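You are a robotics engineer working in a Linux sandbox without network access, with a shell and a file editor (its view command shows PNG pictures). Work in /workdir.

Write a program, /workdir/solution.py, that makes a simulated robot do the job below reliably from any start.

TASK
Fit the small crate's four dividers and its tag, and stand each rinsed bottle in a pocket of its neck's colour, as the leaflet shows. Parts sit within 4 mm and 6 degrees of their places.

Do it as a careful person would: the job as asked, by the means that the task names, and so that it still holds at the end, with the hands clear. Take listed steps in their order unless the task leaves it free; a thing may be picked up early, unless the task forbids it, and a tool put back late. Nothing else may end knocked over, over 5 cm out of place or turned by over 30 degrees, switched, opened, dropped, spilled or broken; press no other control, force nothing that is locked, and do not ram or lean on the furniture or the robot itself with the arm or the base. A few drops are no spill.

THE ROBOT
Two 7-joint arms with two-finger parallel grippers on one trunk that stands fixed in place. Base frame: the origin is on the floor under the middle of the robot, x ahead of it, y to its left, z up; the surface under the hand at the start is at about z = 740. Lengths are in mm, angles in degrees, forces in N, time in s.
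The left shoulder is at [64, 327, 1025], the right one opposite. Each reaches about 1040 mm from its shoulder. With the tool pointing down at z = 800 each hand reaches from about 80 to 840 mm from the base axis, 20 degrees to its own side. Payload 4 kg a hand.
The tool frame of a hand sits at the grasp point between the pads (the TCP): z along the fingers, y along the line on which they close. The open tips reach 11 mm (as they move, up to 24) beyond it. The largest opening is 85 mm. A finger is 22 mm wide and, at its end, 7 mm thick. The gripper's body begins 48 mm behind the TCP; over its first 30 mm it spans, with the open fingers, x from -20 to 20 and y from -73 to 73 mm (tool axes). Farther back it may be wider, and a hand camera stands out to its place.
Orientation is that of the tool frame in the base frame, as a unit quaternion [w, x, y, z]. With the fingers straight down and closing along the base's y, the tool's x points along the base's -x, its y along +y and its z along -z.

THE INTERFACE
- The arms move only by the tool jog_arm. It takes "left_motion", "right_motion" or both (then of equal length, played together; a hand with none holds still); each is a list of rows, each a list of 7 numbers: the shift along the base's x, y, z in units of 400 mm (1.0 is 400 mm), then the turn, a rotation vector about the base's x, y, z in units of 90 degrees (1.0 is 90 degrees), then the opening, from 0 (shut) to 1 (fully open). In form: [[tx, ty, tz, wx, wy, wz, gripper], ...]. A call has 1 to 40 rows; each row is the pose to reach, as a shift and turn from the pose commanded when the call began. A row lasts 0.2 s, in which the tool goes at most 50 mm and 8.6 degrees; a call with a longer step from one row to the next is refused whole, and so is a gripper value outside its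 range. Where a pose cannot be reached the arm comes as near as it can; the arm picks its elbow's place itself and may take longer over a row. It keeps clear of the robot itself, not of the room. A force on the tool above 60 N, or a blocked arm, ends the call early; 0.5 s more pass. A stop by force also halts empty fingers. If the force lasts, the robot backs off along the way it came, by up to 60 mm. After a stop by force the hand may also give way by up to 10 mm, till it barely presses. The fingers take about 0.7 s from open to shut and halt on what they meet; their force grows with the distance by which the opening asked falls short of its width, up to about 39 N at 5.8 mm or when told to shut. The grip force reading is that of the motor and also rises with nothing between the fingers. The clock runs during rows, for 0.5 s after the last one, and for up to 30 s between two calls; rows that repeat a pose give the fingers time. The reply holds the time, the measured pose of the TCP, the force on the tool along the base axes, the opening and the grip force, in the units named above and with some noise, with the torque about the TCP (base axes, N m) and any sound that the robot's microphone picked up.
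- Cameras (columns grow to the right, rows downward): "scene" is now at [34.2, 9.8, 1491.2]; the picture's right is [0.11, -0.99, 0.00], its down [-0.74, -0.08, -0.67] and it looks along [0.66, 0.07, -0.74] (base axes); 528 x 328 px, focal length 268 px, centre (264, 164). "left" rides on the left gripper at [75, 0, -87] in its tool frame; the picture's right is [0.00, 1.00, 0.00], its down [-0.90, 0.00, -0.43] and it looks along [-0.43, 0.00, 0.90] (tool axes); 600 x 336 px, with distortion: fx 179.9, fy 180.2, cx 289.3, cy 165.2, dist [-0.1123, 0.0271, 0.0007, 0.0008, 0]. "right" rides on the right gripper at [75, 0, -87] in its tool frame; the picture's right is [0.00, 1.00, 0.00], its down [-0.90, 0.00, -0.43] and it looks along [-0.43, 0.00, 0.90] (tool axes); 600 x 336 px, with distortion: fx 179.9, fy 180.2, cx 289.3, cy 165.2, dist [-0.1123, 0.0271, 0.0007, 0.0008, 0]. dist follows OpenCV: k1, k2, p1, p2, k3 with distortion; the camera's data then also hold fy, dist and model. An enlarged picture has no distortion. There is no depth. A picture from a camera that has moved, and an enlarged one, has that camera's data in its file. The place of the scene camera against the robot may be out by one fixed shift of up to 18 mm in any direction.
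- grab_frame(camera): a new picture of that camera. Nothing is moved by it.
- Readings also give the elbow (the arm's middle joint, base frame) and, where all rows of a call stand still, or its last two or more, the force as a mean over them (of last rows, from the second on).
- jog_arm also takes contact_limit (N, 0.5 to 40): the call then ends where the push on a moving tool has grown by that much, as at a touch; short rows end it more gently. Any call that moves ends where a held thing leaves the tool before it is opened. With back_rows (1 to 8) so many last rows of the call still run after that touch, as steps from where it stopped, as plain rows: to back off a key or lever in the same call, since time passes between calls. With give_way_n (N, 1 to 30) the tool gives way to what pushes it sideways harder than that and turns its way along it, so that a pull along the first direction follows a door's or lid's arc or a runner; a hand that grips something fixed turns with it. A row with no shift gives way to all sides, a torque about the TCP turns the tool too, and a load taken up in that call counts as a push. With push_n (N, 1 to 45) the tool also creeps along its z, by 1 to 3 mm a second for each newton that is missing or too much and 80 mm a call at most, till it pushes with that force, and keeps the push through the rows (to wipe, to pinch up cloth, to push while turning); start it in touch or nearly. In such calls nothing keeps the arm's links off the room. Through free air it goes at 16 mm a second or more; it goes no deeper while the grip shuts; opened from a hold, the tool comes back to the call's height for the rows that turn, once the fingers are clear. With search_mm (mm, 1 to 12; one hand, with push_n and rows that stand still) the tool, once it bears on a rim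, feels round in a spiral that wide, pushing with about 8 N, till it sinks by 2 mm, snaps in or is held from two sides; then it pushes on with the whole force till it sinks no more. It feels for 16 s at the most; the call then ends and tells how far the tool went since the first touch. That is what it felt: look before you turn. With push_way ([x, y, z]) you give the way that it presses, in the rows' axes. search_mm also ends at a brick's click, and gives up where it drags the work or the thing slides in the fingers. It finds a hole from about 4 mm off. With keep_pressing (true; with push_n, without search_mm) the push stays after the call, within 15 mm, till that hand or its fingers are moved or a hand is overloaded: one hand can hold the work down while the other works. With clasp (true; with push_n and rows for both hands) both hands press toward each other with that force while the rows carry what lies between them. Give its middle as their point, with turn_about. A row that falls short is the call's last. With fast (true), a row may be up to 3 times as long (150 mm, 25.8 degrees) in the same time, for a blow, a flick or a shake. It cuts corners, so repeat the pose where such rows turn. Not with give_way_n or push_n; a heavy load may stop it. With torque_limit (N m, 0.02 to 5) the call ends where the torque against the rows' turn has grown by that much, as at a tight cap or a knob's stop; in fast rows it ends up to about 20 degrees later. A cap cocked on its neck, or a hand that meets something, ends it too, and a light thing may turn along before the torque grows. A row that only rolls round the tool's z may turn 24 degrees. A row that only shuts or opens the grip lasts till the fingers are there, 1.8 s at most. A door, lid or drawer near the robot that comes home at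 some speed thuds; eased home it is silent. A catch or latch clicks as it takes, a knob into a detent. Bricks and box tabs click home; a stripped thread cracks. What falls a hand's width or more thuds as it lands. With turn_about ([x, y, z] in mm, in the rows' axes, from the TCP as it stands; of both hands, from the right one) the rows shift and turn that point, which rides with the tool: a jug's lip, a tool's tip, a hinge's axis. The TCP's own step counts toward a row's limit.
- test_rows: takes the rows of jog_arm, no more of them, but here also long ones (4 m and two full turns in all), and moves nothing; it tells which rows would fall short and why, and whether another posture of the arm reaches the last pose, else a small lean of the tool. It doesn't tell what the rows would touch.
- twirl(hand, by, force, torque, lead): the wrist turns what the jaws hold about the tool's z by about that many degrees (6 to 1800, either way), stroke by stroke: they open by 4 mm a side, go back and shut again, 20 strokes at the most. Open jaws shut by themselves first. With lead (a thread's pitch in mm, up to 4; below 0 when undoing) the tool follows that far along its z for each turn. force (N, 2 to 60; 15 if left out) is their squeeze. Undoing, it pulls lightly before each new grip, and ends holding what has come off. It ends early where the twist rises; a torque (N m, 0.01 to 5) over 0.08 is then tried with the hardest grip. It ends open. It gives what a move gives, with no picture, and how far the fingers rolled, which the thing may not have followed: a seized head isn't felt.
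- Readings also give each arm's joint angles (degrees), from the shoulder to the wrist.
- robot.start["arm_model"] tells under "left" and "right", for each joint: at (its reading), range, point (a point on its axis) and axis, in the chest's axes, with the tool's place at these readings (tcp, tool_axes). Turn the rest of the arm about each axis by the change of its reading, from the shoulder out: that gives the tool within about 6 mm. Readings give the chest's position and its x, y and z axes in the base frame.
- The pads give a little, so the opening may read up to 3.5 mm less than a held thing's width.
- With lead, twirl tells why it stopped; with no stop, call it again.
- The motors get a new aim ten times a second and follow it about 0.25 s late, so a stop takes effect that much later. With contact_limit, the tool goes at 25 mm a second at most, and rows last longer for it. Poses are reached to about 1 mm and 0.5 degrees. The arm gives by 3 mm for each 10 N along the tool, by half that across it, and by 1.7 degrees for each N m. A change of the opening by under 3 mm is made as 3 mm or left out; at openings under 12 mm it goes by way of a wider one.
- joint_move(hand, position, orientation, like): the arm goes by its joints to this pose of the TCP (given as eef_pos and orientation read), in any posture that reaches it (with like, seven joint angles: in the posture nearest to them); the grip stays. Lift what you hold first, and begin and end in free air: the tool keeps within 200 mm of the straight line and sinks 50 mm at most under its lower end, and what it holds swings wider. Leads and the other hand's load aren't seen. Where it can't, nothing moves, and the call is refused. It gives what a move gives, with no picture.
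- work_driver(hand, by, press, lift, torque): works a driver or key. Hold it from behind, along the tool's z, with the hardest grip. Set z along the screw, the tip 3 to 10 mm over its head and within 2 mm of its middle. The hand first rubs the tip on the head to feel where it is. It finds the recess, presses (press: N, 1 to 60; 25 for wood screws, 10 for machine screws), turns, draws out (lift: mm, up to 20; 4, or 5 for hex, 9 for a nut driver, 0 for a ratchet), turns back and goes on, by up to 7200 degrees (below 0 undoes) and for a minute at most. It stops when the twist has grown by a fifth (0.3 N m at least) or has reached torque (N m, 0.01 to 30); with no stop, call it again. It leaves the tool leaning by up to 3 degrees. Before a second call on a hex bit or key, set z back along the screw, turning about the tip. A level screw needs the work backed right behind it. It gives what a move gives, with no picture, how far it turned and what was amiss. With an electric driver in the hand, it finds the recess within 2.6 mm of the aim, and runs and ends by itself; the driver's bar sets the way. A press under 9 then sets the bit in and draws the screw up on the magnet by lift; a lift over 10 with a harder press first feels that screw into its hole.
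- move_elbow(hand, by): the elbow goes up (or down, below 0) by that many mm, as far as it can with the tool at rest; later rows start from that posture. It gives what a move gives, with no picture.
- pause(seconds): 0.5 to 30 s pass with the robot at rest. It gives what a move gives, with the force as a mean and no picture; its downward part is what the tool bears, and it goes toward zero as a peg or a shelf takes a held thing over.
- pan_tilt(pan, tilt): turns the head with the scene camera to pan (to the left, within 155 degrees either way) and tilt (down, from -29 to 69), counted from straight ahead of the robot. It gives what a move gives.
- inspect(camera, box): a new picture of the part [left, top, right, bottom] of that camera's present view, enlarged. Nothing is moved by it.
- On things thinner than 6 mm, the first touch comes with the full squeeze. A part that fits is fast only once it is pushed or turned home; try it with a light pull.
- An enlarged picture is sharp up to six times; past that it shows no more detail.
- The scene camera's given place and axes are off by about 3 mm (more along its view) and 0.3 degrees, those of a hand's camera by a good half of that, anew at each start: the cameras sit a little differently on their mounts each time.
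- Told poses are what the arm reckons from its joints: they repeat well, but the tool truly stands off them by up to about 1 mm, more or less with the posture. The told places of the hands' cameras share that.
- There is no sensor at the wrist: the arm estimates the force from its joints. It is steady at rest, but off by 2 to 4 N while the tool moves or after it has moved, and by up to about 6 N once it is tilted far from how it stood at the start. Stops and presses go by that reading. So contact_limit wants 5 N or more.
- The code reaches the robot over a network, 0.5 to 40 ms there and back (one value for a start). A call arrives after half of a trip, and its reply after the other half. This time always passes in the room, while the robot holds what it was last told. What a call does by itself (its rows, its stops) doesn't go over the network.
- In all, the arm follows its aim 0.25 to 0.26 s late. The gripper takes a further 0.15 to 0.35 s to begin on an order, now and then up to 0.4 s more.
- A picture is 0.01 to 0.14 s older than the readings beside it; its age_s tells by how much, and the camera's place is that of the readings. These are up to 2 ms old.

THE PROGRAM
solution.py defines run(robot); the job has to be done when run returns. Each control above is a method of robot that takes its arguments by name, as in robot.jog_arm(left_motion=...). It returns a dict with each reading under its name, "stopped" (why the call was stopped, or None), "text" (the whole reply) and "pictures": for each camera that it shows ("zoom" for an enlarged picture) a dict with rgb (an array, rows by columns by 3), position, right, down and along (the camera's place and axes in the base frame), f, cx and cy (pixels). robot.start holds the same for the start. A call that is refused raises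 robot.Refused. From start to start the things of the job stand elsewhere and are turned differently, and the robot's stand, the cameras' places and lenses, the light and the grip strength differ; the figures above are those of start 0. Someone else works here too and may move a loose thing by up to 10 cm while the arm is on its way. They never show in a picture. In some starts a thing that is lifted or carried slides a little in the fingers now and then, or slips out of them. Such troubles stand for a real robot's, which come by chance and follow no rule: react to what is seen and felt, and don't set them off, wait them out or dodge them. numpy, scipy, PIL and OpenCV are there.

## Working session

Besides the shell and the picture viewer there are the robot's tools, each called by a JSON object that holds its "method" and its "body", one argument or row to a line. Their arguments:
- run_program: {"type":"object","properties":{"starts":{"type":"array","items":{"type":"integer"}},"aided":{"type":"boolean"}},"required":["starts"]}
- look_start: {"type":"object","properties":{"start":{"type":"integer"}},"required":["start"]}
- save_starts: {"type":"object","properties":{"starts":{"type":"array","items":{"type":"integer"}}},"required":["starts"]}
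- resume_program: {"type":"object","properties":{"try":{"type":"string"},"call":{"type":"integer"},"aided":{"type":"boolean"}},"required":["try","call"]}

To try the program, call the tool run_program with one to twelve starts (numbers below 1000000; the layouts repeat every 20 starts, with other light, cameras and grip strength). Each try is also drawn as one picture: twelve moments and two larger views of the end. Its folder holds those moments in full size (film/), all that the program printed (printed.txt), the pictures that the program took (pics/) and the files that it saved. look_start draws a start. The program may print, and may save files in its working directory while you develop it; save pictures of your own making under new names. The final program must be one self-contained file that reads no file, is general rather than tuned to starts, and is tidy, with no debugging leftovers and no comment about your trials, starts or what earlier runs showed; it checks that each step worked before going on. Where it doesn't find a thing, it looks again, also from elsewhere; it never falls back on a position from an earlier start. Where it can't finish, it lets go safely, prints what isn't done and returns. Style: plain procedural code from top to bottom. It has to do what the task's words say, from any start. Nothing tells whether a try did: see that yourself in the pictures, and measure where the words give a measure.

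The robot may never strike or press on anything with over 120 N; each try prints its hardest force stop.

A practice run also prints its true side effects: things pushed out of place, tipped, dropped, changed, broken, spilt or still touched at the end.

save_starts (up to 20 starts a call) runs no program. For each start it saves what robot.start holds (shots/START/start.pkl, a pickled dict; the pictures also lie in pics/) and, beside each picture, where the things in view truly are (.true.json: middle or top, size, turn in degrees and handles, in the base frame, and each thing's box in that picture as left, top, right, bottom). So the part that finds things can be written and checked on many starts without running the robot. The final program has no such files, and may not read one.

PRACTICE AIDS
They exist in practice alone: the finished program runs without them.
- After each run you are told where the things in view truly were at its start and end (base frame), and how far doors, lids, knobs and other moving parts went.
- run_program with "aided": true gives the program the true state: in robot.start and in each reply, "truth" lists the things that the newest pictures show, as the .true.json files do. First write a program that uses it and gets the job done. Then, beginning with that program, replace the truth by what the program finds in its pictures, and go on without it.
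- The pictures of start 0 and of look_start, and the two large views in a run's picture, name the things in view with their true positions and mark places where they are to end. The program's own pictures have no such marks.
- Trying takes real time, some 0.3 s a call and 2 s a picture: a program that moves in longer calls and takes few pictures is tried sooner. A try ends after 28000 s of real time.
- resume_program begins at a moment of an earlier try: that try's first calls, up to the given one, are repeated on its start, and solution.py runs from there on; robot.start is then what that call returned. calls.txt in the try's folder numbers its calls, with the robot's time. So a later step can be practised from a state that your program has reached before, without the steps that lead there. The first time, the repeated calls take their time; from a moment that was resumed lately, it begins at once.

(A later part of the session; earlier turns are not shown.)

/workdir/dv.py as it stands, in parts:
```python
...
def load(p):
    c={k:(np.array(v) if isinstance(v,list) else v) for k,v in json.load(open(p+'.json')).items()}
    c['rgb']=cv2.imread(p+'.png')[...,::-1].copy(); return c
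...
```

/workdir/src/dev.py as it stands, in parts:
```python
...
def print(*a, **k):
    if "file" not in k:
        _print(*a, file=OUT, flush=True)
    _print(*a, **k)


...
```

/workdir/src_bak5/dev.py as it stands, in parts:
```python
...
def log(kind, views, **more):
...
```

```bash
cd /workdir && python3 - <<'E'
import glob,pickle,numpy as np
from lg import *
P=pickle.load(open(sorted(glob.glob('runs/027*/log.pkl'))[0],'rb'))
for l in P['log'][-3:]:
    print(l['kind'],[t for t in (l['truth'] or []) if t['name'] in('crate tag','small crate')])
E
ls runs | cut -c1-3 | uniq -c; ls runs/027_start221 runs/028_start219; tail -15 runs/027_start221/log.txt; tail -15 runs/028_start219/log.txt 2>/dev/null; cat src/dev.py | head -90; grep -n "THICK" solution.py | head -3
```

```text
see_bottle [{'name': 'small crate', 'centre': [719.0, 222.0, 800.0], 'size': [297.0, 164.0, 120.0], 'yaw': -145.0, 'tilt': 0, 'foot_top_z': [740.0, 860.0]}, {'name': 'crate tag', 'centre': [444.0, 63.0, 785.0], 'size': [50.0, 3.0, 75.0], 'yaw': -89.0, 'tilt': 0, 'foot_top_z': [748.0, 823.0]}]
see_tag [{'name': 'small crate', 'centre': [719.0, 222.0, 800.0], 'size': [297.0, 164.0, 120.0], 'yaw': -145.0, 'tilt': 0, 'foot_top_z': [740.0, 860.0]}, {'name': 'crate tag', 'centre': [444.0, 63.0, 785.0], 'size': [50.0, 3.0, 75.0], 'yaw': -89.0, 'tilt': 0, 'foot_top_z': [748.0, 823.0]}]
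see_crate [{'name': 'small crate', 'centre': [719.0, 222.0, 800.0], 'size': [297.0, 164.0, 120.0], 'yaw': -145.0, 'tilt': 0, 'foot_top_z': [740.0, 860.0]}, {'name': 'crate tag', 'centre': [595.0, 135.0, 905.0], 'size': [50.0, 3.0, 75.0], 'yaw': -54.0, 'tilt': 0, 'foot_top_z': [868.0, 943.0]}]
      1 002
      1 003
      1 004
      1 005
      1 006
      2 007
      2 008
      1 009
      4 010
     12 011
      8 012
      2 013
     12 014
     12 015
      6 016
      6 017
      4 018
      3 019
      3 020
     12 021
      3 022
      1 023
      1 024
      1 025
      1 026
      6 027
      1 028
     12 029
     12 030
runs/027_start221:
calls.txt
film
film.png
log.pkl
log.txt
pics
printed.txt
solution.py

runs/028_start219:
calls.txt
film
film.png
log.txt
pics
printed.txt
solution.py
CRATE left the tag [-0.  -2.   0.3] 0.17 0.11 0.56 0.56 SCENE
  #636 t=896.7 jog l p=[697.7, 276.2, 924.7] F=[-1.2, 1.0, -2.6] M=[-0.08, -0.03, 0.07] o=50.1 q=[-6, 56, -11, 42, -6, 86, 104]  
  #637 t=897.8 jog l p=[696.7, 270.9, 924.3] F=[0.6, 3.9, -1.6] M=[-0.1, 0.09, -0.07] o=50.1 q=[-5, 56, -11, 42, -6, 87, 104]  
  #638 t=902.3 jog l p=[695.1, 265.1, 886.7] F=[-0.4, 1.7, -0.5] M=[-0.23, 0.01, -0.06] o=50.1 q=[-2, 55, -9, 49, -2, 78, 102] lim stopped in row 18 (left hand): the force on the tool changed by as much as was asked; the 
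  #639 t=903.6 jog l p=[695.2, 265.1, 886.7] F=[-0.3, 1.6, -0.9] M=[-0.24, 0.0, -0.06] o=61.9 q=[-2, 55, -9, 49, -2, 78, 102]  
  #640 t=904.9 jog l p=[694.8, 265.3, 927.1] F=[-0.2, 1.2, -2.0] M=[-0.14, 0.1, -0.15] o=61.9 q=[-2, 54, -9, 45, -2, 84, 102]  
  #641 t=906.4 jog l p=[694.7, 265.3, 926.8] F=[-0.5, 1.2, -1.9] M=[-0.15, 0.09, -0.15] o=0.0 q=[-2, 54, -9, 45, -2, 84, 102]  
  #642 t=907.5 jog l p=[694.7, 264.3, 927.0] F=[0.0, 1.2, -1.6] M=[-0.2, 0.25, -0.12] o=0.0 q=[-2, 54, -9, 45, -2, 84, 102]  
  #643 t=909.9 jog l p=[693.9, 264.0, 913.6] F=[-1.2, 2.1, 0.1] M=[-0.18, 0.08, -0.07] o=0.0 q=[-2, 54, -10, 47, -2, 82, 102] lim stopped in row 9 (left hand): the force on the tool changed by as much as was asked; the c
  #644 t=911.0 jog l p=[694.7, 264.1, 943.4] F=[0.4, -0.1, -1.4] M=[0.13, 0.17, -0.08] o=0.0 q=[-2, 53, -10, 43, -2, 86, 101]  
  #645 t=912.5 jog l p=[668.7, 263.9, 1042.0] F=[-0.6, 1.3, -1.2] M=[-0.1, 0.07, -0.07] o=0.0 q=[-2, 48, -10, 36, -2, 98, 99]  
  #646 t=918.2 joi l p=[419.8, 328.1, 1301.5] F=[-0.3, 0.6, -1.9] M=[0.04, -0.04, 0.05] o=0.0 q=[1, -8, 0, 72, 0, 90, 0]  
The dividers, the bottles and the tag are in the crate.
FINAL PICTURE 646
INSIDE crate tag [693.0, 260.0, 853.0] 165.0 2  call 649
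  #138 t=956.6 jog r p=[617.0, -52.0, 934.6] F=[-1.9, -0.5, -0.4] M=[-0.02, -0.28, -0.1] o=0.0 q=[29, 45, 16, 61, -21, 73, -103]  
straightened 0 [146.6  -1.2 852. ] 0 [ 0.3 -2.2  0.4]
  #142 t=959.3 jog r p=[617.1, -51.8, 944.9] F=[-0.6, -0.2, 0.2] M=[-0.09, -0.06, -0.08] o=0.0 q=[29, 45, 16, 60, -21, 74, -103]  
  #143 t=960.4 jog r p=[617.5, -55.6, 933.9] F=[-1.5, -1.8, 1.2] M=[0.09, -0.27, -0.04] o=0.0 q=[29, 45, 16, 61, -21, 73, -102]  
  #144 t=961.7 jog r p=[617.0, -55.1, 904.0] F=[0.5, -0.1, 0.3] M=[-0.11, 0.09, 0.09] o=0.0 q=[29, 46, 15, 64, -22, 68, -101]  
  #145 t=963.4 jog r p=[617.6, -44.6, 904.6] F=[-0.3, -3.4, 1.8] M=[0.13, -0.09, 0.07] o=0.0 q=[30, 47, 15, 63, -22, 69, -102] lim 
  #146 t=964.7 jog r p=[617.0, -50.5, 934.5] F=[-1.8, -1.8, 0.1] M=[0.1, -0.25, 0.0] o=0.0 q=[29, 45, 16, 61, -21, 73, -103]  
straightened -1.5 [145.6  -1.2 853. ] 3 [ 1.8 -1.8  0.1]
  #150 t=967.4 jog r p=[617.1, -50.4, 944.7] F=[-1.4, -1.5, -0.7] M=[0.08, -0.29, 0.02] o=0.0 q=[29, 45, 16, 60, -21, 74, -103]  
  #151 t=968.5 jog r p=[617.3, -54.0, 934.1] F=[0.3, -1.3, 1.3] M=[0.09, -0.08, 0.07] o=0.0 q=[29, 45, 16, 61, -21, 73, -102]  
  #152 t=969.8 jog r p=[617.0, -53.7, 903.6] F=[1.2, 0.3, 0.7] M=[-0.2, 0.02, -0.04] o=0.0 q=[29, 46, 15, 64, -22, 68, -101]  
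  #153 t=971.3 jog r p=[617.3, -44.7, 904.5] F=[-1.8, -4.8, 0.9] M=[0.14, -0.29, -0.06] o=0.0 q=[30, 47, 15, 63, -22, 69, -102] lim 
  #154 t=972.6 jog r p=[616.9, -46.8, 933.5] F=[0.3, -1.1, -1.4] M=[0.18, -0.13, 0.0] o=0.0 q=[29, 45, 16, 60, -21, 73, -103]  
straightened -3 [145.6  -1.2 853. ] 3 [ 1.1  0.3 -1.3]
  #158 t=975.3 jog r p=[616.7, -46.7, 943.8] F=[-1.4, -1.8, -1.2] M=[0.29, -0.4, -0.12] o=0.0 q=[29, 45, 16, 59, -21, 74, -103]  


# ======== development hooks ========
import pickle, time, os
D = {"truth": [], "log": [], "n": 0, "shots": [], "known": [], "depth": 0, "fits": []}
_call = call
np.set_printoptions(precision=1, suppress=True, linewidth=220)
OUT = open("log.txt", "w")


def say(*a):
    print(*a, file=OUT, flush=True)


_print = print


def print(*a, **k):
    if "file" not in k:
        _print(*a, file=OUT, flush=True)
    _print(*a, **k)


def note_truth(truth):
    for t in truth:
        c = np.array(t["centre"], float)
        D["truth"] = [u for u in D["truth"] if not (u["name"] == t["name"] and np.linalg.norm(u["centre"] - c) < 12)] + [t]
        if not any(u["name"] == t["name"] and np.linalg.norm(u["centre"] - c) < 6 for u in D["known"]):
            near = [h for h in HANDS if "load" in S and S["load"][h] and np.linalg.norm(pose(h)[0] - c) < 130]
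            inside = "crate" in W and box_distance(c - 20 * UP, *W["boxes"]["crate"]) < 3 and t["name"] != "small crate"
            if D["n"] > 30:
                say("HELD" if near else "INSIDE" if inside else "NEW", t["name"], t["centre"], t.get("yaw"), t.get("tilt"),
                    (c - pose(near[0])[0]) @ pose(near[0])[1] if near else "", "call", D["n"])
            D["known"].append(t)


def call(control, **a):
    r = _call(control, **a)
    D["n"] += 1
    if control in ("grab_frame", "inspect"):
        name = "zoom" if control == "inspect" else a["camera"]
        D["shots"].append(dict({k: v for k, v in r["pictures"][name].items() if k != "rgb"}, camera=a["camera"], name=name, n=D["n"]))
        note_truth(r.get("truth", []))
    if control in ("jog_arm", "joint_move"):
        h = a.get("hand") or ("left" if "left_motion" in a else "right")
        say(f"  #{D['n']} t={r['time']} {control[:3]} {h[0]} p={r[h+'_eef_pos']} F={r[h+'_contact_force']} M={r[h+'_moment']} o={r[h+'_opening']} q={np.round(r[h+'_joint angles']).astype(int).tolist()}",
            "lim" if "contact_limit" in a else "", (r["stopped"] or "")[:90])
        extra = [l for l in r["text"].split("\n") if "sound" in l or "short" in l or "heard" in l]
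        if extra: say("     TEXT", extra)
    return r


_fit = fit


def fit(*a):
    r = _fit(*a); D["fits"].append(r); return r


def nearest(name, p):
    ts = [t for t in D["truth"] if t["name"] == name]
    return min(ts, key=lambda t: np.linalg.norm(np.array(t["centre"])[:2] - p[:2])) if ts else None


def off(place, name, back=0.0):
    t = nearest(name, place)
    if t is None: return "-"
    e = np.array([place[0] - t["centre"][0], place[1] - t["centre"][1], 0]) @ yawed(t["yaw"]) + [back, 0, 0]
    return np.array([e[0], e[1], (place[2] - t["yaw"] + 90) % 180 - 90])


def boff(b):
    t = nearest(b["colour"] + "-necked bottle", b["foot"] + 114 * b["axis"])
    return "-" if t is None else b["foot"] + 114 * b["axis"] - t["centre"]


def report(kind, a):
    q = " ".join(f"{r[2]:.2f}" for r in D["fits"][-4:])
    if kind == "survey":
        say("SURVEY crate", W.get("crate"), off(W["crate"], "small crate", 4.5) if "crate" in W else "", "plates", len(W["plates"]), "tag", W["tag"], "scene", S["errors"]["scene"][:3],
            "bottles", len(W["bottles"]), *[f"{b['colour'][:2]}{'S' if is_upright(b) else 'L'}{boff(b)}" for b in W["bottles"] if "side" not in b])
    if kind == "calibrate":
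        say("CALIB", a[0], np.array2string(S["errors"][a[0]], precision=2), "crate", off(W["crate"], "small crate", 4.5), "scene", S["errors"]["scene"][:3], q)
    if kind == "see_crate":
        say("CRATE", a[0], (S["load"][a[0]] or {}).get("what"), off(W["crate"], "small crate", 4.5), q, "SCENE" * (len(D["fits"]) > 2))
    if kind == "see_plate":
        say("PLATE", off(a[1]["place"], "long divider" if a[1]["length"] == LONG else "short divider"), q, D["fits"][-1][1] if D["fits"] else "")
    if kind == "see_plate" and a[1]["leans"]:
        say("LEAN", a[1]["slot"], slot_lean(a[1]["slot"], a[1]["place"]), "top", round(a[1]["top"], 1))
    if kind == "see_bottle":
26:LONG, SHORT, DIVIDER_HEIGHT, THICK = 274.0, 136.0, 110.0, 3.0
34:WALL_MIDDLE, WALL_THICK = 75.5, 13.0       # of the crate's long walls, at the rim
932:    edges = [((t, side * THICK / 2, top), (1, 0, 0), (0, side, 0)) for t in top_run(length) for side in (1, -1)]
```

```bash
cd /workdir && grep -v "^  #" runs/028_start219/log.txt | tail -30; grep -h "INSIDE crate tag" runs/0{13,14,16,17,18,19,20,22,27}*/log.txt; for r in 023 024 025 026; do grep -hv "^  #" runs/${r}_*/log.txt | tail -14; done; sed -n 1700,1756p solution.py; grep -n "def feel" -A25 solution.py; grep -n "def press_home" -A25 solution.py
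```

```text
NEW small crate [617.0, 112.0, 800.0] -90.0 0  call 105
INSIDE long divider [617.0, 116.0, 801.0] -91.0 0  call 105
HELD short divider [617.0, 47.0, 801.0] 0.0 0 [-67.4  -0.2  99.6] call 105
INSIDE short divider [618.0, 186.0, 801.0] 180.0 0  call 105
INSIDE short divider [617.0, 116.0, 801.0] 180.0 0  call 105
HELD crate tag [616.0, -32.0, 853.0] -180.0 3 [ 1.1  0.2 34.4] call 105
INSIDE green-necked bottle [583.0, 220.0, 860.0] -11.0 0  call 105
INSIDE green-necked bottle [652.0, 219.0, 860.0] 132.0 0  call 105
INSIDE orange-necked bottle [582.0, 151.0, 860.0] 94.0 0  call 105
INSIDE orange-necked bottle [653.0, 150.0, 860.0] -43.0 0  call 105
HELD pink-necked bottle [584.0, 83.0, 860.0] 159.0 0 [-113.1   32.9   47.9] call 105
HELD pink-necked bottle [651.0, 83.0, 860.0] 24.0 0 [-113.5  -34.1   48.1] call 105
HELD purple-necked bottle [582.0, 14.0, 860.0] 124.0 0 [-45.2  34.5  35.6] call 105
HELD purple-necked bottle [655.0, 14.0, 860.0] 91.0 0 [-45.6 -38.5  35.9] call 105
NEW divider rack [447.0, 113.0, 753.0] -97.0 0  call 105
NEW small tub [612.0, -287.0, 775.0] -90.0 0  call 105
in [148.6  -1.2 853. ] 3 [-3.1 -1.9  2. ]
released [148.6  -1.2 853. ] 3 [ 1.7 -1.1  1. ]
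pressed [148.6  -1.2 853. ] 3 [ 1.5 -0.6  0.4]
straightened 3 [146.6  -1.2 852. ] 0 [-0.1 -1.9  1.5]
straightened 1.5 [146.6  -1.2 852. ] 0 [0.9 0.1 0.1]
straightened 0 [146.6  -1.2 852. ] 0 [ 0.3 -2.2  0.4]
straightened -1.5 [145.6  -1.2 853. ] 3 [ 1.8 -1.8  0.1]
straightened -3 [145.6  -1.2 853. ] 3 [ 1.1  0.3 -1.3]
INSIDE crate tag [494.0, -21.0, 852.0] -11.0 0  call 726
INSIDE crate tag [590.0, 10.0, 852.0] 178.0 0  call 715
INSIDE crate tag [601.0, -108.0, 852.0] 179.0 0  call 705
INSIDE crate tag [710.0, 286.0, 852.0] 150.0 0  call 586
INSIDE crate tag [688.0, 136.0, 852.0] -12.0 0  call 569
INSIDE crate tag [617.0, -31.0, 852.0] 179.0 0  call 704
INSIDE crate tag [603.0, 141.0, 852.0] -55.0 0  call 635
INSIDE crate tag [693.0, 260.0, 853.0] 165.0 2  call 649
INSIDE crate tag [690.0, 136.0, 852.0] -11.0 0  call 594
INSIDE crate tag [709.0, -39.0, 853.0] 6.0 0  call 595
INSIDE crate tag [698.0, 364.0, 853.0] 168.0 4  call 553
INSIDE crate tag [617.0, -30.0, 852.0] -180.0 0  call 532
INSIDE orange-necked bottle [582.0, 151.0, 860.0] 94.0 0  call 121
INSIDE orange-necked bottle [653.0, 151.0, 860.0] -43.0 0  call 121
INSIDE pink-necked bottle [583.0, 83.0, 860.0] 159.0 0  call 121
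INSIDE pink-necked bottle [651.0, 83.0, 860.0] 24.0 0  call 121
HELD purple-necked bottle [582.0, 14.0, 860.0] 124.0 0 [-41.5  35.4  74.3] call 121
HELD purple-necked bottle [655.0, 14.0, 860.0] 91.0 0 [-41.8 -37.6  74.4] call 121
NEW divider rack [447.0, 113.0, 753.0] -97.0 0  call 121
NEW small tub [612.0, -287.0, 775.0] -90.0 0  call 121
limit 7 inward 0 +0.0:887t(+0.2,-1.6) +1.2:912t(+0.7,+1.0) -1.2:901t(-0.7,-0.6) +2.4:912t(+1.9,+0.8) -2.4:887t(-1.7,-1.1) -3.6:912t(-3.9,+0.9) | in hand [ -4.   -0.2 -35. ] 4
limit 12 inward 0 +0.0:887t(+0.1,-1.1) +1.2:912t(+0.3,+1.5) -1.2:887(-0.3,-0.9) +2.4:912t(+1.8,+0.5) -2.4:887t(-2.0,-0.8) -3.6:912t(-2.9,+0.0) | in hand [ -4.   -0.2 -34. ] 2
limit 12 inward -2 +0.0:887(-0.5,-1.2) +1.2:912t(+1.4,-1.3) -1.2:911t(-1.8,-2.4) +2.4:912t(+2.7,-1.5) -2.4:911t(-1.9,-2.0) -3.6:912t(-3.6,-2.5) | in hand [ -3.9  -1.2 -35. ] 0
limit 12 inward -4 +0.0:887t(-0.5,-3.8) +1.2:912t(+1.7,-3.8) -1.2:887(-1.8,-4.1) +2.4:911t(+1.8,-3.7) -2.4:911t(-1.7,-4.1) -3.6:911t(-3.8,-3.6) | in hand [ -4.   -0.2 -34. ] 2
limit 12 inward 2.5 +0.0:911t(+0.0,+0.6) +1.2:911t(+0.7,+3.4) -1.2:909t(-0.4,+2.8) +2.4:911t(+1.5,+3.7) -2.4:912t(-2.4,+2.8) -3.6:912t(-3.1,+1.9) | in hand [ -1.   -0.1 -34. ] 11
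limit 12 inward 5 +0.0:910t(-0.3,+4.8) +1.2:911t(+0.9,+5.5) -1.2:910t(-1.4,+4.5) +2.4:911t(+2.7,+5.4) -2.4:910t(-1.7,+4.5) -3.6:910t(-4.0,+5.1) | in hand [ -1.    0.9 -34. ] 11
inward -4: 887t(-0.4,-3.5) F [ 1.6 -1.3  0.9] [ 1.4 -0.2  1.4] down [147.5  -0.2 853. ] 0 | in hand [ -3.9  -0.6 -34. ] 0
inward -5: 887t(-1.5,-4.8) F [ 2.3 -0.5  0. ] [ 0.5 -2.   1.7] down [147.6  -1.2 853. ] 2 | in hand [ -5.    0.4 -35. ] 3
inward -6: 887t(+0.2,-5.7) F [ 2.  -3.2  1. ] [-0.6 -0.9  1.8] down [148.5  -0.2 853. ] 4 | in hand [ -4.    0.4 -34. ] 4
inward -7: 887(-0.2,-6.8) F [ 1.7 -1.4 -0.2] [-0.5 -1.6  8.9] down [148.5  -0.2 852. ] 5 | in hand [ -6.6  -0.2 -34.6] 6
inward -8: 888t(-0.8,-7.4) F [ 1.6 -1.1 -0.8] [ 0.3 -0.4  0.5] down [149.6  -1.2 853. ] 6 | in hand [ -6.    0.4 -33. ] 6
HELD crate tag [617.0, -29.0, 886.0] -180.0 1 [ 1.4 -0.6 35.1] call 142
inward -2: 887(-0.7,-2.6) F [ 6.1 -1.9  0.8] [ 3.8 -1.9  8.3] down [146.6  -1.2 852. ] 0 | in hand [ -4.8   0.7 -34.8] 1
HELD crate tag [617.0, -29.0, 877.0] 180.0 1 [ 1.8  0.3 34.8] call 145
inward -1: 912t(-0.3,-1.2) F [3.8 0.  1.3] [ 2.2 -0.9 -0.1] down [145.5  -0.2 877. ] 1 | in hand [ -5.    0.4 -34. ] 1
inward 0: 887t(+0.1,-1.4) F [ 3.8 -1.6  0.9] [ 5.3 -2.2  1.6] down [145.5  -0.2 853. ] 3 | in hand [ -4.9  -0.6 -35. ] 5
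inward 1: 908t(-1.1,+1.4) F [ 1.8 -1.4 -2. ] [ 3.3 -1.3  2.9] down [144.6  -1.2 874. ] 6 | in hand [ -3.9  -0.6 -34. ] 6
inward 2: 909t(-1.3,+1.9) F [ 0.9 -1.6 -0.3] [ 3.6 -1.2  2.6] down [143.6  -1.2 875. ] 7 | in hand [ -4.    0.4 -34. ] 7
inward -2: 914t(+0.1,-0.6) F [ 0.6 -0.7 -1. ] [ 1.9 -1.   0.8] down [146.5  -0.2 879. ] 7 | in hand [ -1.9  -0.6 -34. ] 7
inward -2: 914t(-1.0,-2.3) F [ 0.2 -1.9  0.1] [ 2.4 -0.7  1.4] down [148.6  -1.2 879. ] 7 | in hand [ -2.    0.4 -34. ] 7
    lifted [ -4.7  -0.  -35. ] 8
(-1, 0) calls 2 z 887.1 F [ 0.8 -0.3  0.2] [147.5  -0.2 853. ] 1
    lifted [ -4.2  -0.5 -35. ] 1
(-2, -1) calls 2 z 887.0 F [ 3.  -2.1  0.6] [145.6  -1.2 853. ] 3
    lifted [ -4.7  -0.  -34. ] 3
(0, 2) calls 8 z 887.0 F [ 1.7 -0.3  1.3] [146.5  -0.2 853. ] 2
    lifted [ -3.9  -0.1 -35. ] 1
(0, -4) calls 11 z 886.7 F [-0.2 -2.9  1.8] [146.6  -1.2 853. ] 2
    lifted [ -4.6  -0.9 -35. ] 0
(9, 0) calls 29 z 886.5 F [-0.7 -3.2  7.4] [148.6  -2.2 853. ] 4
HELD crate tag [615.0, -33.0, 889.0] 180.0 5 [-0.9  0.3 34.7] call 212
    lifted [ -6.6  -0.2 -34.1] 5
(0, 0) calls 23 z 886.7 F [ 4.9 -0.9  3.8] [145.5  -0.2 853. ] 3
    lifted [ -5.9  -0.5 -34. ] 4
INSIDE pink-necked bottle [651.0, 83.0, 860.0] 24.0 0  call 138
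INSIDE purple-necked bottle [582.0, 14.0, 860.0] 124.0 0  call 138
INSIDE purple-necked bottle [655.0, 14.0, 860.0] 91.0 0  call 138
SURVEY crate [617.8 116.5 -90.3] [-0.   0.8 -0.3] plates 0 tag [406.  37. -96.] scene [-9.9  9.  12.8] bottles 8
CHOOSE left 24 -> None cost 1000.0 prior None None
CHOOSE right 24 -> 12 cost 20.3 prior 2.5 [ 44.9  34.6   9.   60.1 -11.9  93.  -43. ]
CHOOSE right 24 -> 12 cost 20.3 prior 2.5 [ 44.9  34.6   9.   60.1 -11.9  93.  -43. ]
NEW divider rack [450.0, 112.0, 753.0] -96.0 0  call 151
NEW small tub [612.0, -287.0, 775.0] -90.0 0  call 151
TAG [ 0.5 -1.2 -0.7] 1.00
HELD crate tag [618.0, -39.0, 905.0] -180.0 3 [ 1.2 -0.9 35.3] call 161
CRATE right the tag [-0.   0.8 -0.3] 0.18 0.19 0.62 0.62 SCENE
True
INSIDE crate tag [615.0, -29.0, 853.0] 180.0 2  call 185
    """The tool at the tag's edges, its fingers leaning toward that heading; under 0 the camera is behind."""
    yaw = place[2] + 90.0 + 180.0 * round((toward - place[2] - 90.0) / 180.0)
    return at_height(place, z) - 5.0 * yawed(yaw)[:, 0], pointing(yaw + 180.0 * (tilt < 0), tilt)


def holder():
    return place_in(W["crate"], HOLDER_X, 0.0, 90.0)


def holder_route(tilt, lean):
    """Off the wall, over the holder and in it. If the tag leans, its lower edge leads and the wall guides it in."""
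    out, side = yawed(W["crate"][2]).T[:2]
    p, R = edge_grip(holder(), HOLDER_FLOOR + TAG_GRIP, W["crate"][2] + 180.0, tilt)
    middle, turn = at_height(holder(), HOLDER_FLOOR + TAG_HEIGHT / 2), turn_by(lean * side)
    over = middle + (HOLDER_TOP + 11.0 - HOLDER_FLOOR) * UP + 1.5 * out + turn @ (p - middle)
    return [(over + 7.0 * out, turn @ R), (over, turn @ R), (p, R)]


def tag_route(toward, tilt, lean):
    """Look, over the rack, grip, lifted, beside the crate, off the holder, and on into that."""
    p, R = edge_grip(W["tag"], RACK_FLOOR + TAG_GRIP, toward, tilt)
    look = pointing(facing(R), min(tilt, -10.0))
    over, out = edge_grip(holder(), TAG_CARRY, W["crate"][2] + 180.0, tilt), yawed(W["crate"][2])[:, 0]
    return [(p - 90.0 * look[:, 2], look), (p - 60.0 * R[:, 2], R), (p, R), (at_height(p, CLUTTER_TOP + 50.0), R),
            (at_height(over[0], CLUTTER_TOP + 50.0) + 30.0 * out, over[1]), (over[0] + 10.0 * out, over[1]),
            *holder_route(tilt, lean)]


def let_tag_in():
    """Take the tag from the rack by its edges and lower it into its holder; return the hand, which stays over it."""
    if W["tag"] is None:
        raise Setback("the tag is not in the rack")
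    options = [(W["tag"][2] + turn, sign * tilt, lean) for turn in (90.0, -90.0) for sign in (-1, 1)
               for tilt in TAG_TILTS for lean in TAG_LEANS
               if abs(wrapped(W["tag"][2] + turn - W["crate"][2] - 180.0)) < 150.0]
    routes = [tag_route(*option) for option in options]
    routes = [route[:3] + [within_reach_of_either(goal) for goal in route[3:5]] + route[5:] for route in routes]
    costs = [abs(tilt) / 4.0 + 30.0 * (lean == 0.0) for _, tilt, lean in options]
    hand = min(HANDS, key=lambda hand: choose(hand, routes, costs, TAG_OPENING)[2])
    toward, tilt, lean = options[begin_route(hand, "the tag", routes, costs, TAG_OPENING)]

    see_tag(hand)
    route = tag_route(toward, tilt, lean)
    move(hand, route[1])
    take(hand, "the tag", route[2], TAG_WIDTH)
    carry(hand, *[within_reach(hand, *goal) for goal in route[3:5]], route[5])

    see_crate(hand)
    beside, entry, (p, R) = holder_route(tilt, lean)
    move(hand, beside, step=20.0)
    lower_in(hand, entry, (p - 7.0 * UP, R), (2.5, 18.0), TAG_NUDGES * (np.sign(tilt), 1.0), limit=11.0)
    W["let_in"].add("tag")
    release(hand, UP * 40.0)
    return hand


def straighten_tag(hand):
226:def feel(hand, goal, limit=7.0, first=0.0, last=0.0):
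227-    """Creep to a pose, most gently over the first and the last stretch; True if something was touched."""
228-    p, R = pose(hand)
229-    length, runs = max(np.linalg.norm(goal[0] - p), 0.1), [0.0]
230-    while runs[-1] < length:
231-        quick = min(20.0, length - last - runs[-1]) if runs[-1] >= first else 0.0
232-        runs.append(min(length, runs[-1] + max(2.5, quick)))
233-    turn = turn_between(R, goal[1])
234-    path = [(p + f * (goal[0] - p), turn_by(f * turn) @ R) for f in np.array(runs[1:]) / length]
235-    return any(send(hand, path[k:k + 40], contact_limit=limit) for k in range(0, len(path), 40))
236-
237-
238-def set_grip(hand, width):
239-    if abs(width - S["grip"][hand]) > 1.0:
240-        S["grip"][hand] = width
241-        send(hand, [pose(hand)] * 2)
242-
243-
244-def shifted(hand, by):
245-    p, R = pose(hand)
246-    return p + by, R
247-
248-
249-# ---------------------------------------------------------------------------- the arms' model
250-
251-def read_arm_model(start, hand):
1225:def press_home(hand, what, top, R):
1226-    """Press on a part's top edge with shut fingers and tell by the touch that it is down."""
1227-    goal = top + tips_below(R) * UP - at_height(TIP * R[:, 2], 0.0)
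1228-    set_grip(hand, 0.0)
1229-    move(hand, (at_height(goal, pose(hand)[0][2]), R))
1230-    feel(hand, (goal - UP * 22.0, R), limit=10.0, last=30.0)
1231-    proud = pose(hand)[0][2] - goal[2]
1232-    move(hand, shifted(hand, UP * 30.0))
1233-    if not -7.0 < proud < 3.5:
1234-        raise Setback(f"{what} is not seated")
1235-
1236-
1237-# ---------------------------------------------------------------------------- truing the cameras
1238-
1239-def calibrate(hand):
1240-    """Look at the crate with the hand rolled three ways to learn how its camera sits; then true the scene camera."""
1241-    before, middle = W["crate"], at_height(W["crate"], RIM)
1242-    toward = heading(middle - S["arm"][hand]["shoulder"])
1243-    options = list(itertools.product((0, 14, 27, 40), (175.0, 215.0, 260.0), (0, -30, 30), (0, -40, 40)))
1244-    routes = []
1245-    for tilt, back, swivel, first in options:
1246-        R = pointing(toward + swivel, tilt)
1247-        routes.append([(middle - back * R[:, 2], R @ yawed(first + roll)) for roll in (-80.0, 0.0, 80.0)])
1248-    costs = [tilt / 2.0 + (back - 175.0) / 5.0 + (abs(swivel) + abs(first)) / 20.0
1249-             for tilt, back, swivel, first in options]
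1250-    looks = []
```

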